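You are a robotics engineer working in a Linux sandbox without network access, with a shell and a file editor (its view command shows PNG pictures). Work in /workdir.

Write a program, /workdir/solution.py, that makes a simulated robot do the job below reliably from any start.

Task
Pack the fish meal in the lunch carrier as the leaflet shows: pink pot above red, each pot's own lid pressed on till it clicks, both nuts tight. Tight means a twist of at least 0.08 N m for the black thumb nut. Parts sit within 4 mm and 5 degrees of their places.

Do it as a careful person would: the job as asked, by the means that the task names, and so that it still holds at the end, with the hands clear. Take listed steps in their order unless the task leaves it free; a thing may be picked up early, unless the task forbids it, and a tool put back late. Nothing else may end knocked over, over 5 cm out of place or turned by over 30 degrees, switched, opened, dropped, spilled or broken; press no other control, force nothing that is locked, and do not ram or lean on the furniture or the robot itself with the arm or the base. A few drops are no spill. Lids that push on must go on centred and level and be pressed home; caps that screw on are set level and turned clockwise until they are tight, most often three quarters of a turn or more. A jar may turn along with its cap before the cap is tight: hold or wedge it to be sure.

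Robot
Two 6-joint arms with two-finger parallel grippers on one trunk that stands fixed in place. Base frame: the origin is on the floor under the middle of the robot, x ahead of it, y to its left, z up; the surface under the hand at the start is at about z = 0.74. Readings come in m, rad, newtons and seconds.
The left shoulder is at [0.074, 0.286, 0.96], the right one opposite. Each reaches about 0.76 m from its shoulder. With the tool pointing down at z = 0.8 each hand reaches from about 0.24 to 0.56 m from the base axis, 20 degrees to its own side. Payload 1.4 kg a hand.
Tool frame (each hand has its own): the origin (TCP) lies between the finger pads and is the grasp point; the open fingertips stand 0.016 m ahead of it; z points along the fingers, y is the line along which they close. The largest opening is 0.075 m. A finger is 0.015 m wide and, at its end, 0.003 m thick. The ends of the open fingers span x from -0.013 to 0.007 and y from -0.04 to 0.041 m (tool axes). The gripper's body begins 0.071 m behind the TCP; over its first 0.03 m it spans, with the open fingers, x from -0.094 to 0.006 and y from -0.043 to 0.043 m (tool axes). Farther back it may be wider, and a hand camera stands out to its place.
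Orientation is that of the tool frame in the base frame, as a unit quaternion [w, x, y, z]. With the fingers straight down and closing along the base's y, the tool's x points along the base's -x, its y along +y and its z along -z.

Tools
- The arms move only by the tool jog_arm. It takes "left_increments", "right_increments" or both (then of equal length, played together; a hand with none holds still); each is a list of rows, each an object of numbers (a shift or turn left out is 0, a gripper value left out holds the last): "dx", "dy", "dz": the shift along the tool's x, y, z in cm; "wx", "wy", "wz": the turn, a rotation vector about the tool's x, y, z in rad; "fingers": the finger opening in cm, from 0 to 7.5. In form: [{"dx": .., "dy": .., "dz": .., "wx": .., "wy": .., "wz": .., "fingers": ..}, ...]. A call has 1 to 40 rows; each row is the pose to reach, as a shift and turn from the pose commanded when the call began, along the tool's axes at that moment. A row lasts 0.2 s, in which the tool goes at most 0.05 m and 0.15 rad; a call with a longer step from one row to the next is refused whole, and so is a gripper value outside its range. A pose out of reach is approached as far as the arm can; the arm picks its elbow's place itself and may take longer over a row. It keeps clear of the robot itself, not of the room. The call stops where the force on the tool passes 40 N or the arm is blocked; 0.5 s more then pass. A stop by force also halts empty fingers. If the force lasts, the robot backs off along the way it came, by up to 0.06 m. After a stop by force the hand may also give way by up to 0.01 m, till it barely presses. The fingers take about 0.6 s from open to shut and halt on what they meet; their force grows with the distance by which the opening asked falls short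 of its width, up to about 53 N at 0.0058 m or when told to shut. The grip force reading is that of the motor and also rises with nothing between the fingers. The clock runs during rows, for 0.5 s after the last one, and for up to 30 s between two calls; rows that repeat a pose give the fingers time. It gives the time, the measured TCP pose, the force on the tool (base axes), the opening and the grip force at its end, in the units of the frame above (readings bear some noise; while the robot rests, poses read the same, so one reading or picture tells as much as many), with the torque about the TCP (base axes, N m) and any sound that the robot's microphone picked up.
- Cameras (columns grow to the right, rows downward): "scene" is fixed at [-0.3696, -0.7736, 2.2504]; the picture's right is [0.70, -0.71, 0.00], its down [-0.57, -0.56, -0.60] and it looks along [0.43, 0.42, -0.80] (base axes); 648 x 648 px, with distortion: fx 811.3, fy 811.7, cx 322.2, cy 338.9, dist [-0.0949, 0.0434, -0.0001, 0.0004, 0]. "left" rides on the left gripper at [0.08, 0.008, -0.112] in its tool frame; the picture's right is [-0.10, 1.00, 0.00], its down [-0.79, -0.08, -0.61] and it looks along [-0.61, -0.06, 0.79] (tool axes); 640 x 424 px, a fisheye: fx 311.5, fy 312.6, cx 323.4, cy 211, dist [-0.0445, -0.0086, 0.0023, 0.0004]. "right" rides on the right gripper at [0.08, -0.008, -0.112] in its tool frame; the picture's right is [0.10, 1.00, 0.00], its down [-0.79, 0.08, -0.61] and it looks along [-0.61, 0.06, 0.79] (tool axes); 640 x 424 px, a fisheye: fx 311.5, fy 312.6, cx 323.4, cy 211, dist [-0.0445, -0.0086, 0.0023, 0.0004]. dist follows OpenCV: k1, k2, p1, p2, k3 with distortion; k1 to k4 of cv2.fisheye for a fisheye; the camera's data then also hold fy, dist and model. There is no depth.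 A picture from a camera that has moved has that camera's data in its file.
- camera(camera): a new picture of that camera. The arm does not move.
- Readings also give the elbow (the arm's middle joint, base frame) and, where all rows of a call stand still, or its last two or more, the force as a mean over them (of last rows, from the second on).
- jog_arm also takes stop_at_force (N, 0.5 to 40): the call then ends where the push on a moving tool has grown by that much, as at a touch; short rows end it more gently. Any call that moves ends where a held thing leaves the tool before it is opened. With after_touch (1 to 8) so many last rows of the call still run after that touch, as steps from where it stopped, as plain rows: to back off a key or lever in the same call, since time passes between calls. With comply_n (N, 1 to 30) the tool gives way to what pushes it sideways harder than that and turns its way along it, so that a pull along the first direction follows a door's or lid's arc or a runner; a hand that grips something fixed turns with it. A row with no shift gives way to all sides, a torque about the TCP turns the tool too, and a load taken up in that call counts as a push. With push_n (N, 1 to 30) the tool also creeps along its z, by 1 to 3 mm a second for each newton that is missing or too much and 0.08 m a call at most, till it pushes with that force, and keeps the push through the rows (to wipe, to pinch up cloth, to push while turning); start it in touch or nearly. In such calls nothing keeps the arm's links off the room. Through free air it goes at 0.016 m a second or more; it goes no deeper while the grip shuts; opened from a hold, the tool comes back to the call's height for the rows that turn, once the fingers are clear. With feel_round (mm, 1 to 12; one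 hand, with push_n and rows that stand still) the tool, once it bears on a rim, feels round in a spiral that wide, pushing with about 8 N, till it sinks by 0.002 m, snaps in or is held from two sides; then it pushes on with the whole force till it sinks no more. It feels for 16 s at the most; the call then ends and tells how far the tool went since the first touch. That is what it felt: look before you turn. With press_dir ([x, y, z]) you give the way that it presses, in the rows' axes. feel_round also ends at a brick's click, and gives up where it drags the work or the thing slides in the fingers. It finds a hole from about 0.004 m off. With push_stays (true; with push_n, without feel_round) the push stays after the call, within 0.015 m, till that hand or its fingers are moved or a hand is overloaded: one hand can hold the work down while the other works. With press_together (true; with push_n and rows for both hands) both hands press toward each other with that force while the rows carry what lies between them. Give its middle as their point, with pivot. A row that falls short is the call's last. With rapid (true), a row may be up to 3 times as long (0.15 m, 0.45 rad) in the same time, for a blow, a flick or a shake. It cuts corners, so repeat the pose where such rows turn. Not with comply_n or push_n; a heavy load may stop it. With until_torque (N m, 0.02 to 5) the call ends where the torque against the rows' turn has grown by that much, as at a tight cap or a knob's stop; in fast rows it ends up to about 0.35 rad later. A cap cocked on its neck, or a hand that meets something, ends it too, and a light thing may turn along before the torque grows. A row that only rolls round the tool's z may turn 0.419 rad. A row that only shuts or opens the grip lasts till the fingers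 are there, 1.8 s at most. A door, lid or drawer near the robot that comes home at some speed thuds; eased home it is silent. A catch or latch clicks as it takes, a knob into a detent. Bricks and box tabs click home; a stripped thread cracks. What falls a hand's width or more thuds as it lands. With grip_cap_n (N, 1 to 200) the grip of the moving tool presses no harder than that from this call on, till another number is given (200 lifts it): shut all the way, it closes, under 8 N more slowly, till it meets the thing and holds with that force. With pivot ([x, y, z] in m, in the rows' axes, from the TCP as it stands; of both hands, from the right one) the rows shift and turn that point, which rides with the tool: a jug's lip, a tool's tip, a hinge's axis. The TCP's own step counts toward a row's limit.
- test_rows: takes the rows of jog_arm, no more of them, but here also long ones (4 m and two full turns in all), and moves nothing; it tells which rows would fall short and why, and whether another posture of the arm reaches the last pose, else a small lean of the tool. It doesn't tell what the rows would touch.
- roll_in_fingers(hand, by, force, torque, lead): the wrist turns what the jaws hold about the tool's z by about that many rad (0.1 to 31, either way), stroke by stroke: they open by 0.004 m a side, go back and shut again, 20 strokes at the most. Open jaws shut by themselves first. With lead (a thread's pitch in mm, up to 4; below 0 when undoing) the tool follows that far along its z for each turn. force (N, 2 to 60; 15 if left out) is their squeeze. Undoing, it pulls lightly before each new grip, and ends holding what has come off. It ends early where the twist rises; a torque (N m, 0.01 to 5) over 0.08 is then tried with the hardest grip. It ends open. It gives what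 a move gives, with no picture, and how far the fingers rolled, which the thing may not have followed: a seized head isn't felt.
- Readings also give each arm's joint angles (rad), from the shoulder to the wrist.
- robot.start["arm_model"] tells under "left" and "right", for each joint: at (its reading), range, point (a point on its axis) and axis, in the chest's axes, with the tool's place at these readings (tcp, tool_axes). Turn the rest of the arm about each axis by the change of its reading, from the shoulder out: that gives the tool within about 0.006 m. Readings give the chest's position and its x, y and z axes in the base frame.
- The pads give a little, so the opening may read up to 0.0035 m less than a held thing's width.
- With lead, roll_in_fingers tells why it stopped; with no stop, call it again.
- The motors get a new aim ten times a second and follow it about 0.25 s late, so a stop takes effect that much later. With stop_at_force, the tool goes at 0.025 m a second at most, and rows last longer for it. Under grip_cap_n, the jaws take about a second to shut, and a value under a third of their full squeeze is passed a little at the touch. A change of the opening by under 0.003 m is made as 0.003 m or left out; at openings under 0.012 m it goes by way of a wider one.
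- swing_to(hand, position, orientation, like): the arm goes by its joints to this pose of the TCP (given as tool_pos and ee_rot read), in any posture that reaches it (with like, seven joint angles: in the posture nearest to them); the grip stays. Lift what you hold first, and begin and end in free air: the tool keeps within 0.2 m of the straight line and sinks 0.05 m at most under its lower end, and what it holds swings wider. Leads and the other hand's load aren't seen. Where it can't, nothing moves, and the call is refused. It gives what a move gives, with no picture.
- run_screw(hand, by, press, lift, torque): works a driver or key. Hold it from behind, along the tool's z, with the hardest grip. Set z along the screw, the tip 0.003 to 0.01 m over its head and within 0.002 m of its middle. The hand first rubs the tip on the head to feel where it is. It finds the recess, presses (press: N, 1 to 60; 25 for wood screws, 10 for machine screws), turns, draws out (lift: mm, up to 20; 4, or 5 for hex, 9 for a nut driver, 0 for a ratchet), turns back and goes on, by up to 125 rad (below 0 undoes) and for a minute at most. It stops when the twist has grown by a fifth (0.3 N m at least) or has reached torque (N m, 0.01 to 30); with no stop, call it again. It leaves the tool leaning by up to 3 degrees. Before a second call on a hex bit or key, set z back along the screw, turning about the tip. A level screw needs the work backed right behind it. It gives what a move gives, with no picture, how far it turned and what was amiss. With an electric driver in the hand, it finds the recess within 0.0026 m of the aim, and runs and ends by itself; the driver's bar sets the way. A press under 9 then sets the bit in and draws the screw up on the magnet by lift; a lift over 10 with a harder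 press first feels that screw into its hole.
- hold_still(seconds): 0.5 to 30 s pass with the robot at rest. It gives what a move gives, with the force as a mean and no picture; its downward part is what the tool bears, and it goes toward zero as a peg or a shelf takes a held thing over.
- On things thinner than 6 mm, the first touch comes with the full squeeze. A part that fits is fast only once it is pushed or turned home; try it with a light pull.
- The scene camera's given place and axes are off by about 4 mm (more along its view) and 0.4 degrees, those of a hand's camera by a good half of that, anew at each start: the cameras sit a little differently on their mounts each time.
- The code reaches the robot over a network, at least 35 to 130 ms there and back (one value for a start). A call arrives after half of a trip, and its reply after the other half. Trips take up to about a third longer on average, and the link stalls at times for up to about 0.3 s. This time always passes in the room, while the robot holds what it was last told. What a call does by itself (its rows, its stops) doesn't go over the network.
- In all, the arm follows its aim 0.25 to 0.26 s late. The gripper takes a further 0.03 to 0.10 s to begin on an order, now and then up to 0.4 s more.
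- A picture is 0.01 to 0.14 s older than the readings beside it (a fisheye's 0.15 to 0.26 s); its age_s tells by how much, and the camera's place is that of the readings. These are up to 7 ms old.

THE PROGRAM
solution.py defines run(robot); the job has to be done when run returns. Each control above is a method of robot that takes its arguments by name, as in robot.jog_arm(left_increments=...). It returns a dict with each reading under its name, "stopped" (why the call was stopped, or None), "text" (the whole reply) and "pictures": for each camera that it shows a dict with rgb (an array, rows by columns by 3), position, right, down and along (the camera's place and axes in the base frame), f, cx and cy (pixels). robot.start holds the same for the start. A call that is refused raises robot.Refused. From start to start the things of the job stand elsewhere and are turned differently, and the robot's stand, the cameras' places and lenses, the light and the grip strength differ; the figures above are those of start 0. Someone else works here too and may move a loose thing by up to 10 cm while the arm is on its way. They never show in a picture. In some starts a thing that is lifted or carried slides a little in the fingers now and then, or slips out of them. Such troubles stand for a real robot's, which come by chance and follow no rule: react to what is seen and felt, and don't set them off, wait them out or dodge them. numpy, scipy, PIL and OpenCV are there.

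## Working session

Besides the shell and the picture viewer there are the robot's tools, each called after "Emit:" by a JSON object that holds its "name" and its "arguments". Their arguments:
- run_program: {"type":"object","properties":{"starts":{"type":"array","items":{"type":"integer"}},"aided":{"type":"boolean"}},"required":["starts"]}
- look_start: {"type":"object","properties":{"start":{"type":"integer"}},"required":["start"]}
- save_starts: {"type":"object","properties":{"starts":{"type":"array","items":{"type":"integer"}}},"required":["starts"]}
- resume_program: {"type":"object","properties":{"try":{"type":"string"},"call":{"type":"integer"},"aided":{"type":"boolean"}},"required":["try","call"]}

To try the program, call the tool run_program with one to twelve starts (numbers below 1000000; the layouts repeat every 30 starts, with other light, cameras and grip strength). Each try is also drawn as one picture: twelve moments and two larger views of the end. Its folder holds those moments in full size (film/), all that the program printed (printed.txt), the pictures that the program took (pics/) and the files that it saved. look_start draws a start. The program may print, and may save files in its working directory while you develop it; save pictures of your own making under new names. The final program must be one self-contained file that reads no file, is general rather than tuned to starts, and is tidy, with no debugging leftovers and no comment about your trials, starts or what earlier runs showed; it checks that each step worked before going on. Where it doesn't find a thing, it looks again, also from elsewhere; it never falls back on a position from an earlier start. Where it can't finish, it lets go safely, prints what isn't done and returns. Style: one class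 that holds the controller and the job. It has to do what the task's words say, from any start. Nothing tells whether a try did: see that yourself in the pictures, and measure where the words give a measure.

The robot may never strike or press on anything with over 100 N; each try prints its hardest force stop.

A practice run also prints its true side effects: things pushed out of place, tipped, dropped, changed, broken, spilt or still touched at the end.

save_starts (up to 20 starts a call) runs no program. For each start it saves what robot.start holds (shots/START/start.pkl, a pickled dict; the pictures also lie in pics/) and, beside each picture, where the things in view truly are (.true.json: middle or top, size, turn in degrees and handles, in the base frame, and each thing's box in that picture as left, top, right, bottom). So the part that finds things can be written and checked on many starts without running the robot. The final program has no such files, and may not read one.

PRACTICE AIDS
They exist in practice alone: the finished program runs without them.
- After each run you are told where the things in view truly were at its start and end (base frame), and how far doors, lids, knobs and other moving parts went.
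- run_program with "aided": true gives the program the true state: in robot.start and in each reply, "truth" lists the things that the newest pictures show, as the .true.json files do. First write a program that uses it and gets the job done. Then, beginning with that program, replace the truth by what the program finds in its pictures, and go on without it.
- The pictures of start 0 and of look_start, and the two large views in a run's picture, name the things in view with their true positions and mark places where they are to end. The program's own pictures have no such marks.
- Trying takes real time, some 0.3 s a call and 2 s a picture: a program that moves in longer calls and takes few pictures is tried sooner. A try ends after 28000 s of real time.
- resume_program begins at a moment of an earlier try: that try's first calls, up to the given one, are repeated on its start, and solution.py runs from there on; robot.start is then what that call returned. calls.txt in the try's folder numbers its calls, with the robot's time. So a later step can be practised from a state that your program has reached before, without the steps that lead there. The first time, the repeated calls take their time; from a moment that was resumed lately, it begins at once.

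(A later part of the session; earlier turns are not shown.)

View /workdir/tmp/a.png

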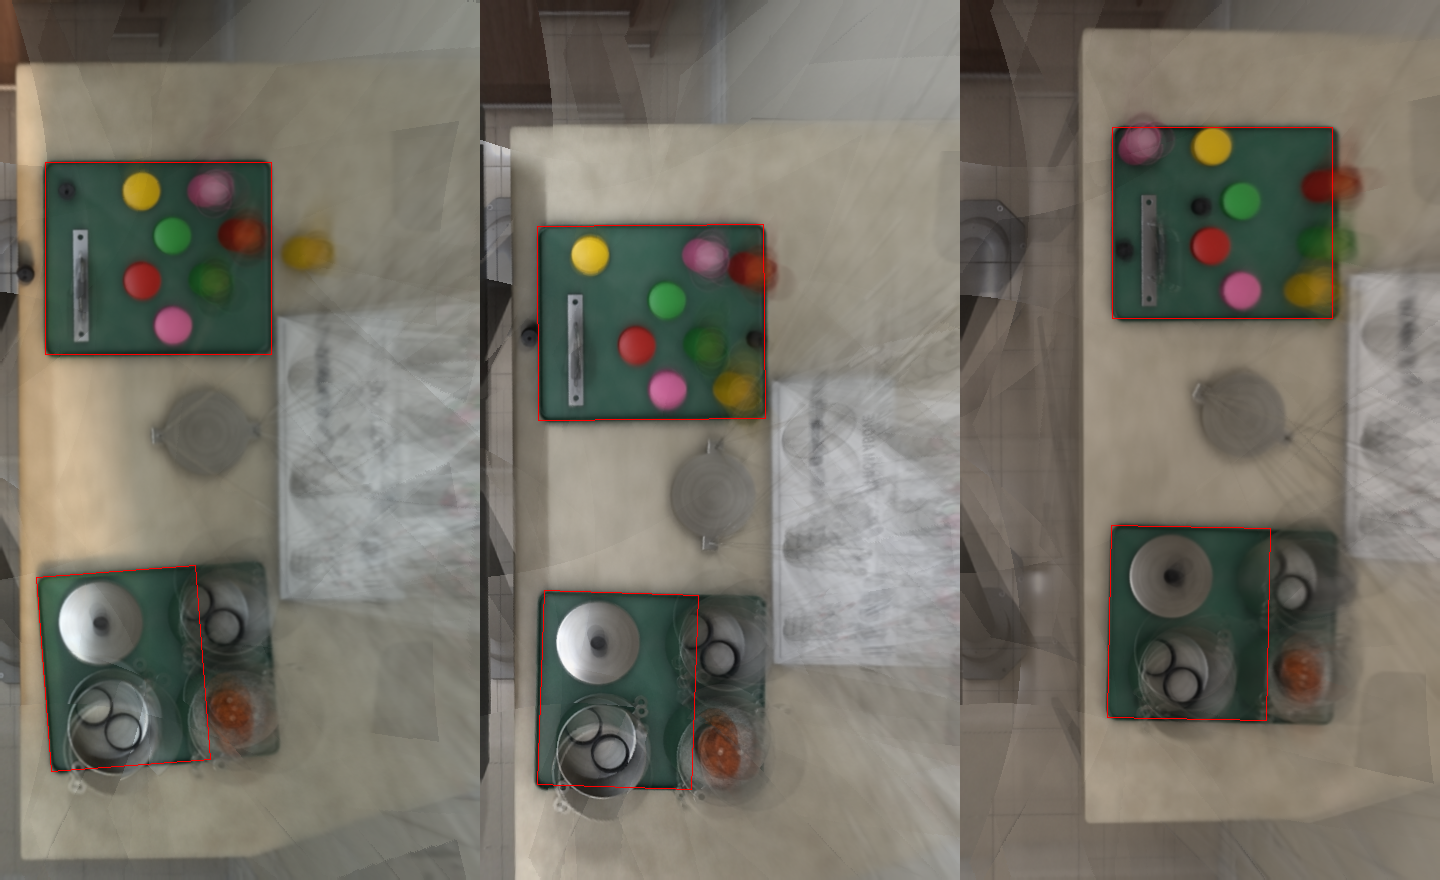

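```bash
cd /workdir; ls; wc -l parts/*.py; cat build.sh; cat parts/a_geo.py parts/b_shapes.py
```

```text
__pycache__
align.py
ba.py
base.py
build.sh
caltest.py
dv.py
exp.py
exp2.py
fitkin.py
fitkin2.py
fitkin3.py
fric.py
geo.py
geo2.py
kin.py
mont.py
packer.py
parts
pics
plot.py
pose0.py
runs
shots
solution.py
start0
t1.py
t2.py
t3.py
t4.py
t5.py
t6.py
t7.py
t8.py
t9.py
tmp
vis.py
  146 parts/a_geo.py
  107 parts/b_shapes.py
  215 parts/c_vision.py
  167 parts/d_find.py
  635 total
cd /workdir; cat parts/[a-z]_*.py > packer.py
"""Packs a lunch carrier with two arms, guided by the hand cameras.

Poses are 4 x 4 matrices in the base frame. A twist is (shift, turn) about the base origin.
"""
from itertools import combinations, product
from types import SimpleNamespace

import cv2
import numpy as np
from scipy.spatial.transform import Rotation

MM = 0.001
DEG = np.pi / 180
UP = np.array([0.0, 0.0, 1.0])
SIDE = {"left": 1, "right": -1}
OTHER = {"left": "right", "right": "left"}


# ---------------------------------------------------------------- poses

def skew(v):
    return np.array([[0, -v[2], v[1]], [v[2], 0, -v[0]], [-v[1], v[0], 0]])


def screw(twist):
    """The motion that a twist makes in unit time."""
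    angle = np.linalg.norm(twist[3:]) + 1e-7
    k = skew(twist[3:]) / angle
    sine, versine = np.sin(angle), 2 * np.sin(angle / 2) ** 2
    drift = np.eye(3) + versine / angle * k + (1 - sine / angle) * k @ k
    return pose_of(drift @ twist[:3], np.eye(3) + sine * k + versine * k @ k)


def pose_of(position, axes=np.eye(3)):
    pose = np.eye(4)
    pose[:3, :3], pose[:3, 3] = axes, position
    return pose


def turn(axis, angle):
    """A turn about the x (0), y (1) or z (2) axis."""
    pose, i, j = np.eye(4), (axis + 1) % 3, (axis + 2) % 3
    pose[i, i] = pose[j, j] = np.cos(angle)
    pose[j, i] = np.sin(angle)
    pose[i, j] = -pose[j, i]
    return pose


def shift(x=0.0, y=0.0, z=0.0):
    return pose_of([x, y, z])


def inverse(pose):
    return pose_of(-pose[:3, 3] @ pose[:3, :3], pose[:3, :3].T)


def apply(pose, points):
    return np.asarray(points) @ pose[:3, :3].T + pose[:3, 3]


def rotvec(pose):
    return Rotation.from_matrix(pose[:3, :3]).as_rotvec()


def yaw_of(pose):
    return np.arctan2(pose[1, 0], pose[0, 0])


def tilt_of(pose):
    return np.arccos(np.clip(pose[2, 2], -1, 1))


def upright(position, yaw=0.0):
    return pose_of(position) @ turn(2, yaw)


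def wrap(angle, period=2 * np.pi):
    return (angle + period / 2) % period - period / 2


def apart(a, b):
    """Distance of two poses as seen from above."""
    return np.linalg.norm(a[:2, 3] - b[:2, 3])


def about(point):
    """The twists of three shifts and three turns about a point, as columns."""
    return np.block([[np.eye(3), skew(point)], [np.zeros((3, 3)), np.eye(3)]])


def pointing(heading, pitch, lean=0.0):
    """The tool pointing down, tipped toward a heading and leaning to one side."""
    return turn(2, heading) @ turn(0, lean) @ turn(1, np.pi - pitch)


# ---------------------------------------------------------------- the arms

JOINT_LOW = np.array([-2.583, -1.536, 0.3, -1.536, 0.035, -2.059])
JOINT_HIGH = np.array([3.019, 2.059, 3.054, 1.536, 3.107, 2.059])
JOINT_STIFFNESS = np.array([80.0, 80.0, 80.0, 15.0, 10.0, 10.0])
UPPER_ARM, FOREARM, WRIST = 0.264, (0.245, 0.06), 0.074


def shoulder(hand):
    return np.array([0.06, 0.3 * SIDE[hand], 0.96])


def forward(hand, q):
    """The tool's pose at these joint angles, and the twist of each joint."""
    s = SIDE[hand]
    links = ((shoulder(hand), 2, -s, q[0]), ((0.02, 0, 0), 1, 1, q[1]),
             ((0, 0, UPPER_ARM), 1, 1, q[2] - np.pi / 2), ((FOREARM[0], 0, FOREARM[1]), 1, 1, q[3]),
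             ((WRIST, 0, 0), 2, s, q[4] - np.pi / 2), ((0, 0, 0), 0, -s, q[5]))
    pose, twists = np.eye(4), np.empty((6, 6))
    for i, (offset, axis, sign, angle) in enumerate(links):
        pose = pose @ pose_of(offset) @ turn(axis, sign * angle)
        twists[3:, i] = sign * pose[:3, axis]
        twists[:3, i] = skew(pose[:3, 3]) @ twists[3:, i]
    return pose @ shift(0.1663, 0, -0.044) @ turn(1, np.pi / 2), twists


def backward(hand, pose):
    """The joint angles for a pose of the tool, or None if it is out of reach."""
    s = SIDE[hand]
    wrist = apply(pose, (-0.044, 0, -0.1663)) - shoulder(hand)
    azimuth = np.arctan2(wrist[1], wrist[0])
    rest = turn(2, -azimuth) @ pose @ turn(1, -np.pi / 2)
    yaw = np.arcsin(np.clip(rest[1, 0], -1, 1))
    pitch = wrap(np.arctan2(-rest[2, 0], rest[0, 0]) - np.pi / 2) + np.pi / 2
    rest = turn(2, -yaw) @ turn(1, -pitch) @ rest
    out, up = np.hypot(*wrist[:2]) - 0.02 - WRIST * np.cos(pitch), wrist[2] + WRIST * np.sin(pitch)
    forearm = np.hypot(*FOREARM)
    cosine = (out ** 2 + up ** 2 - UPPER_ARM ** 2 - forearm ** 2) / (2 * UPPER_ARM * forearm)
    if abs(cosine) > 1:
        return None
    bend = np.arccos(cosine)
    lift = np.arctan2(out, up) - np.arctan2(forearm * np.sin(bend), UPPER_ARM + forearm * cosine)
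    elbow = bend + np.arctan2(FOREARM[1], FOREARM[0])
    return np.array([-s * azimuth, lift, elbow, pitch - lift - elbow + np.pi / 2,
                     np.pi / 2 + s * yaw, -s * np.arctan2(rest[2, 1], rest[1, 1])])


def camera_mount(hand):
    axes = Rotation.from_euler("ZYX", [90 + 5.6 * SIDE[hand], 0, -37.73], degrees=True).as_matrix()
    return pose_of([0.0795, 0.0078 * SIDE[hand], -0.1114], axes)


# ---------------------------------------------------------------- the parts

TABLE, TRAY = 0.740, 0.744
ROD_X, ROD_TOP, EAR_Z, RING_Y, TIER_STEP, NEST = 0.072, 0.187, 0.0365, 0.0285, 0.046, 0.004
# Hue (degrees) and saturation.
TINTS = {"red": (9, 0.8), "yellow": (44, 0.83), "green": (108, 0.58), "pink": (338, 0.4),
         "tray": (158, 0.5), "table": (35, 0.15)}


def drum(radius, low, high, bore=0.0, x=0.0, y=0.0, drawn=True):
    """An upright cylinder or tube, given in mm: base, axis, length, radius, bore, has edges."""
    return [x * MM, y * MM, low * MM, 0, 0, 1, (high - low) * MM, radius * MM, bore * MM, drawn]


def shape(drums, rim, height, weight, corners=(), round_=True):
    """A kind of part: cylinders, its plainest rim (radius, level) and a mirrored path of edges, in mm."""
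    paths = [np.array(corners) * MM * (i, j, 1) for i in (1, -1) for j in (1, -1) if corners]
    return SimpleNamespace(drums=np.array(drums).reshape(-1, 10), radius=rim[0] * MM, level=rim[1] * MM,
                           height=height * MM, weight=weight, round=round_,
                           edges=[pair for path in paths for pair in zip(path, path[1:])])


TIER = ([drum(60.3, 4, 48, 58.3), drum(61.1, 49.5, 50, 58.9), drum(58, 0, 4, drawn=False)]
        + [drum(9, 36.5, 42.5, 4.1, x) for x in (-72, 72)])
SHAPES = {
    "frame": shape([drum(63, 0, 4)] + [drum(2.9, 4, 186.5, x=x) for x in (-72, 72)], (63, 4), 187, 2.0,
                   [(62, 11, 4), (82, 11, 4), (82, 0, 4)], False),
    "rice tier": shape(TIER + [drum(57.8, 4, 30.5)], (60, 50), 50, 4.3, round_=False),
    "cup tier": shape(TIER + [drum(27.7, 4, 11, 24.4, y=y) for y in (-28.5, 28.5)], (60, 50), 50, 1.8,
                      round_=False),
    "pot": shape([drum(24.1, 1.5, 31.8, 22.1), drum(22.2, 2, 23.8)], (23.5, 32), 32, 0.3),
    "lid": shape([drum(27.1, 0, 8.3)], (27.1, 8.3), 10, 0.1),
    "cover": shape([drum(61.6, 5.5, 6), drum(60, 2, 6, drawn=False), drum(11.8, 7, 21)], (61.6, 6), 21, 1.0),
    "handle": shape([drum(11, 0, 4, 4, x, drawn=False) for x in (-72, 72)]
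                    + [drum(11, 0, 4, x=x, drawn=False) for x in range(-56, 57, 14)]
                    + [drum(4.1, 3.5, 4, x=x) for x in (-72, 72)]
                    + [drum(2.6, 4, 30, x=x) for x in (-45, 45)]
                    + [[-0.027, 0, 0.036, 1, 0, 0, 0.054, 0.007, 0, True]], (11, 4), 43, 1.0,
                    [(0, 11, 4), (83, 11, 4), (83, 0, 4)], False),
    "nut": shape([drum(12.8, 6, 14.6), drum(3.1, 14.5, 15), drum(8, 0, 6, drawn=False)], (12.6, 14), 15, 0.1),
}
PARTS = ([("frame", None), ("rice tier", None), ("cup tier", None), ("cup tier", None), ("cover", None),
          ("handle", None)] + list(product(("pot", "lid"), ("red", "yellow", "green", "pink")))
         + [("nut", "black")] * 2)


def new_thing(kind, pose, colour=None):
    return SimpleNamespace(kind=kind, shape=SHAPES[kind], pose=pose, colour=colour,
                           name=f"{colour} {kind}" if colour else kind)


def drums_of(things):
    """The cylinders of these things in the base frame."""
    rows = [np.c_[apply(t.pose, t.shape.drums[:, :3]), t.shape.drums[:, 3:6] @ t.pose[:3, :3].T,
                  t.shape.drums[:, 6:]] for t in things]
    return np.concatenate(rows + [np.empty((0, 10))])


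def split(vectors, drums):
    """The parts of vectors (points by drums by 3) along and across the drums' axes."""
    along = (vectors * drums[:, 3:6]).sum(-1)
    return along, vectors - along[..., None] * drums[:, 3:6]


def hidden(points, eye, drums, slack=0.3 * MM):
    """Tells which points the drums hide from the eye."""
    height, offset = split(points[:, None] - drums[:, :3], drums)
    rise, run = split((eye - points)[:, None], drums)
    a, b, c = (run * run).sum(-1) + 1e-12, (run * offset).sum(-1), (offset * offset).sum(-1)

    def inside(radius):
        half = np.sqrt(np.maximum(b * b - a * (c - radius ** 2), 0))
        return (-b - half) / a, (-b + half) / a

    ends = np.sort(np.stack([slack - height, drums[:, 6] - slack - height]) / (rise + 1e-12), axis=0)
    (enter, leave), (bore_in, bore_out) = inside(drums[:, 7] - slack), inside(drums[:, 8] + slack)
    enter, leave = np.maximum(np.maximum(enter, ends[0]), 0), np.minimum(np.minimum(leave, ends[1]), 1)
    return ((enter < leave) & ((enter < bore_in) | (leave > bore_out)) & (drums[:, 6] > 2 * slack)).any(1)


def distances(points, drums):
    """How far each point is from each drum; below 0 inside it."""
    height, offset = split(points[:, None] - drums[:, :3], drums)
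    radius = np.linalg.norm(offset, axis=-1)
    sideways = np.maximum(radius - drums[:, 7], np.where(drums[:, 8] > 0, drums[:, 8] - radius, -1))
    endways = np.maximum(-height, height - drums[:, 6])
    return np.hypot(np.maximum(sideways, 0), np.maximum(endways, 0)) + np.minimum(np.maximum(sideways, endways), 0)


def room_between(a, b):
    """The gap between two things as seen from above."""
    one, two = drums_of([a]), drums_of([b])
    return (np.linalg.norm(one[:, None, :2] - two[:, :2], axis=2) - one[:, None, 7] - two[:, 7]).min()


# Outline of a finger as its camera sees it, in mm: tool x, distance from the pad, tool z.
FINGER_OUTLINE = ((-32.2, 0, -23.1), (-19.9, 0, -3.1), (-4.6, 0, 15.3), (5.6, 0.6, 16.5), (6.1, 2.8, 16.5),
                  (6.1, 5.6, 3.5), (6.1, 7, -7.5), (6.1, 12.8, -23.1), (6.1, 19.6, -39.1))


def finger_corners(opening, side):
    """The corners of one wedge-shaped finger in the tool's axes, from its tip back."""
    stations = ((16, -8, 3), (-4, -20, 7), (-24, -36, 13), (-58, -90, 24))
    return np.array([[(x, side * (opening / MM / 2 + y), z) for x, y in ((6, 0), (6, thick), (far, 2), (far, 0))]
                     for z, far, thick in stations]) * MM
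```

```bash
cd /workdir; cat parts/c_vision.py
```

```text
# ---------------------------------------------------------------- pictures

def to_pixels(view, points):
    local = apply(inverse(view.pose), points)
    radius = np.hypot(local[..., 0], local[..., 1]) + 1e-12
    angle = np.minimum(np.arctan2(radius, local[..., 2]), 1.5)
    bent = angle * np.polyval([*view.dist[::-1], 1], angle ** 2)
    return local[..., :2] * (bent / radius)[..., None] * view.focal + view.centre


def to_rays(view, pixels):
    """Unit rays in the camera's axes."""
    flat = (pixels - view.centre) / view.focal
    angle = bent = np.linalg.norm(flat, axis=-1) + 1e-12
    for _ in range(8):
        angle = bent / np.polyval([*view.dist[::-1], 1], angle ** 2)
    return np.c_[flat * (np.sin(angle) / bent)[:, None], np.cos(angle)]


def sample(image, pixels, method=cv2.INTER_LINEAR):
    return cv2.remap(image, pixels.astype(np.float32), None, method)


def edge_field(rgb):
    """Thin edges as vectors at twice their normal's angle, of length up to 1 whatever the contrast."""
    image = cv2.GaussianBlur(rgb.astype(np.float32), (0, 0), 0.8)
    dx, dy = cv2.Sobel(image, -1, 1, 0, scale=1 / 8), cv2.Sobel(image, -1, 0, 1, scale=1 / 8)
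    field = np.dstack([(dx * dx - dy * dy).sum(2), (2 * dx * dy).sum(2)])
    power = np.linalg.norm(field, axis=2)
    return field / (cv2.dilate(power, np.ones((3, 3))) + 9)[..., None]


def free_mask(view, hands):
    """Marks the pixels that neither the lens's rim nor one of the hands (pose, opening) covers."""
    mask = np.zeros(view.rgb.shape[:2], np.uint8)
    cv2.circle(mask, tuple(int(c) for c in view.centre), int(1.02 * view.focal[0]), 1, -1)
    mask[:3], mask[:, :3], mask[:, -3:], mask[335:] = 0, 0, 0, 0
    for tool, opening in hands:
        fingers = [finger_corners(opening, side) for side in (1, -1)]
        lumps = [finger[i:i + 2].reshape(-1, 3) for finger in fingers for i in range(3)]
        if np.linalg.norm(apply(inverse(tool), view.pose[:3, 3])) > 0.17:
            lumps.append(np.array(list(product((-0.094, 0.1), (-0.045, 0.045), (-0.2, -0.09)))))
            lumps.append(np.array(list(product((-0.094, 0.006), (-0.045, 0.045), (-0.1, -0.055)))))
        for lump in lumps:
            hull = cv2.convexHull(to_pixels(view, apply(tool, lump)).astype(np.int32))
            cv2.fillConvexPoly(mask, hull, 0)
            cv2.polylines(mask, [hull], True, 0, 7)
    return mask


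def curves_of(thing, view, spacing=4.0):
    """Yields the points and tangents of each edge of a thing, some pixels apart."""
    eye = view.pose[:3, 3]
    step = spacing * np.linalg.norm(thing.pose[:3, 3] - eye) / view.focal[0]

    def line(start, end):
        count = int(np.linalg.norm(end - start) / step) + 1
        return start + np.outer((np.arange(count) + 0.5) / count, end - start), np.tile(end - start, (count, 1))

    for row in drums_of([thing]):
        base, axis, (length, radius, bore, drawn) = row[:3], row[3:6], row[6:]
        if not drawn:
            continue
        across = np.cross(axis, eye - base)
        distance = np.linalg.norm(across) + 1e-9
        across, toward = across / distance, np.cross(across, axis) / distance
        rings = [(radius, length), (bore, length)] + [(radius, 0), (bore, 0)] * bool(length > MM)
        for size, level in rings:
            if size:
                count = max(12, int(2 * np.pi * size / step))
                angles = np.arange(count)[:, None] * 2 * np.pi / count
                yield (base + level * axis + size * (np.cos(angles) * toward + np.sin(angles) * across),
                       np.cos(angles) * across - np.sin(angles) * toward)
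        if distance > 1.2 * radius and length > MM:
            near = base + radius ** 2 / distance * toward
            side = radius * np.sqrt(1 - (radius / distance) ** 2) * across
            flanks = line(near + side, near + side + length * axis), line(near - side + length * axis, near - side)
            yield tuple(np.concatenate(part) for part in zip(*flanks))
    for edge in thing.shape.edges:
        yield line(*apply(thing.pose, edge))


def outline(thing, view, drums):
    """The visible edge points of a thing: pixels, normals, and how the pixels follow a twist."""
    curves = list(curves_of(thing, view))
    points, tangents = (np.concatenate(part) for part in zip(*curves))
    curve = np.repeat(np.arange(len(curves)), [len(c[0]) for c in curves])
    pixels = to_pixels(view, points)
    seen = sample(view.mask, pixels[None], cv2.INTER_NEAREST)[0] > 0
    seen[seen] = ~hidden(points[seen], view.pose[:3, 3], drums)
    if seen.sum() < 8:
        return None
    points, pixels = points[seen], pixels[seen]
    slope = (to_pixels(view, points[:, None] + 1e-5 * np.eye(3)) - pixels[:, None]).transpose(0, 2, 1) / 1e-5
    along = np.einsum("nij,nj->ni", slope, tangents[seen])
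    normals = along[:, ::-1] * (1, -1) / (np.linalg.norm(along, axis=1)[:, None] + 1e-12)
    return SimpleNamespace(thing=thing, view=view, pixels=pixels, normals=normals, curve=curve[seen],
                           motion=np.concatenate([slope, np.cross(points[:, None], slope)], axis=2))


def edge_match(line, field, twists=np.zeros((1, 6))):
    """For each twist and each point of an outline, how well an edge of the picture lies on it."""
    moved = line.pixels + (twists @ line.motion.reshape(-1, 6).T).reshape(len(twists), -1, 2)
    x, y = line.normals.T
    found = sample(field, moved)
    return np.maximum(found[..., 0] * (x * x - y * y) + found[..., 1] * 2 * x * y, 0)


def edge_equations(line, reach):
    """Normal equations for the twist that lays an outline on the nearest edges within reach (pixels)."""
    steps = np.arange(-9, 10) * 0.5
    profile = line.pixels[:, None] + steps[:, None] * line.normals[:, None]
    sideways = line.normals[:, None, ::-1] * (1, -1)
    colours = sum(sample(line.view.smooth, profile + k * sideways, cv2.INTER_CUBIC) for k in (-1, 0, 1)) / 3
    slope = np.linalg.norm(colours[:, 2:] - colours[:, :-2], axis=2)
    before, peak, after = slope[:, :-2], slope[:, 1:-1], slope[:, 2:]
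    offsets = steps[2:-2] + 0.25 * (after - before) / np.maximum(2 * peak - before - after, 1e-6)
    merit = ((peak >= before) & (peak >= after)) * peak ** 2 / (peak ** 2 + 30) / (1 + (offsets / reach) ** 2) ** 2
    best = np.arange(len(merit)), merit.argmax(1)
    counts = np.bincount(line.curve)
    weight = merit[best] / 0.35 ** 2 / np.sqrt(1 + counts[line.curve] / 5)
    rows = np.c_[np.einsum("ni,nij->nj", line.normals, line.motion), np.eye(len(counts))[line.curve]]
    matrix = rows.T @ (rows * weight[:, None]) + np.diag([0] * 6 + [1 / 0.3 ** 2] * len(counts))
    vector = rows.T @ (weight * np.clip(offsets[best], -4, 4))
    # Each edge may look a little too wide or too narrow; these unknowns are eliminated.
    gain = matrix[:6, 6:] / np.diag(matrix)[6:]
    return matrix[:6, :6] - gain @ matrix[6:, :6], vector[:6] - gain @ vector[6:]


class Adjustment:
    """Unknown small motions of things and cameras, and the least squares that settle them."""

    def __init__(self, views, things, blocks, scenery=()):
        """Each block is (spread of each unknown, [(thing or view that it moves, its twists)])."""
        self.views, self.things, self.scenery = views, things, list(scenery)
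        self.spread = np.concatenate([spread for spread, _ in blocks])
        self.values = np.zeros(len(self.spread))
        self.basis = {id(node): np.zeros((6, len(self.spread))) for node in views + things}
        ends = np.cumsum([len(spread) for spread, _ in blocks])
        self.slices = [slice(end - len(spread), end) for end, (spread, _) in zip(ends, blocks)]
        for part, (_, members) in zip(self.slices, blocks):
            for node, twists in members:
                self.basis[id(node)][:, part] = twists
        self.random = np.random.default_rng(0)

    def relative(self, a, b):
        return self.basis[id(a)] - self.basis[id(b)]

    def outlines(self, part=slice(None)):
        drums = drums_of(self.things + self.scenery)
        lines = (outline(t, v, drums) for t in self.things for v in self.views if self.relative(t, v)[:, part].any())
        return [line for line in lines if line]

    def move(self, step):
        self.values += step
        for node in self.views + self.things:
            node.pose = screw(self.basis[id(node)] @ step) @ node.pose

    def search(self, part, size=1.0):
        """Tries many values for one block, ever closer round the best ones."""
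        lines, spread = self.outlines(part), self.spread[part]
        elite = np.zeros((1, len(spread)))
        for count, scale, blur in ((2000, 1, 1), (600, 0.3, 1), (600, 0.15, 0), (400, 0.06, 0)):
            noise = self.random.normal(size=(count, len(spread))) * spread * scale * size
            trials = np.r_[elite, elite[self.random.integers(len(elite), size=count)] + noise]
            score = -0.7 * (((trials + self.values[part]) / spread) ** 2).sum(1)
            for line in lines:
                twists = trials @ self.relative(line.thing, line.view)[:, part].T
                weight = (1 + blur) / np.sqrt(1 + np.bincount(line.curve)[line.curve] / 20)
                score += edge_match(line, line.view.edges[blur], twists) @ weight
            elite = trials[np.argsort(-score)[:20]]
        step = np.zeros(len(self.spread))
        step[part] = elite[0]
        self.move(step)

    def settle(self, reach, extra=()):
        """One Gauss-Newton step; extra holds further equations (node, node, matrix, vector)."""
        matrix, vector = np.diag(self.spread ** -2), -self.values / self.spread ** 2
        terms = [(line.thing, line.view, *edge_equations(line, reach)) for line in self.outlines()]
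        for a, b, local_matrix, local_vector in terms + list(extra):
            basis = self.relative(a, b)
            matrix += basis.T @ local_matrix @ basis
            vector += basis.T @ local_vector
        self.move(np.linalg.solve(matrix, vector))


def support(thing, views, things):
    """The share of a thing's outline that the views bear out."""
    drums = drums_of(things)
    lines = [line for line in (outline(thing, view, drums) for view in views) if line]
    return sum(edge_match(line, line.view.edges[0]).sum() for line in lines) / (
        sum(len(line.pixels) for line in lines) + 10)


def spread(across, height, tilt, yaw):
    """The spread of a pose, from mm and degrees."""
    return np.array([across * MM, across * MM, height * MM, tilt * DEG, tilt * DEG, yaw * DEG])


def block(sigma, *nodes):
    """Unknowns that move some things or a view as one body."""
    centre = nodes[0].pose[:3, 3] + (nodes[0].shape.height / 2 * UP if hasattr(nodes[0], "shape") else 0)
    return sigma, [(node, about(centre)) for node in nodes]


def new_view(picture, pose, hands):
    view = SimpleNamespace(rgb=picture["rgb"], pose=pose, focal=np.array([picture["f"], picture["fy"]]),
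                           centre=np.array([picture["cx"], picture["cy"]]), dist=np.array(picture["dist"][:4]))
    field = edge_field(view.rgb)
    view.edges = field, cv2.GaussianBlur(field, (0, 0), 1.5)
    view.smooth = cv2.GaussianBlur(view.rgb.astype(np.float32), (0, 0), 0.5)
    view.mask = free_mask(view, hands)
    return view
```

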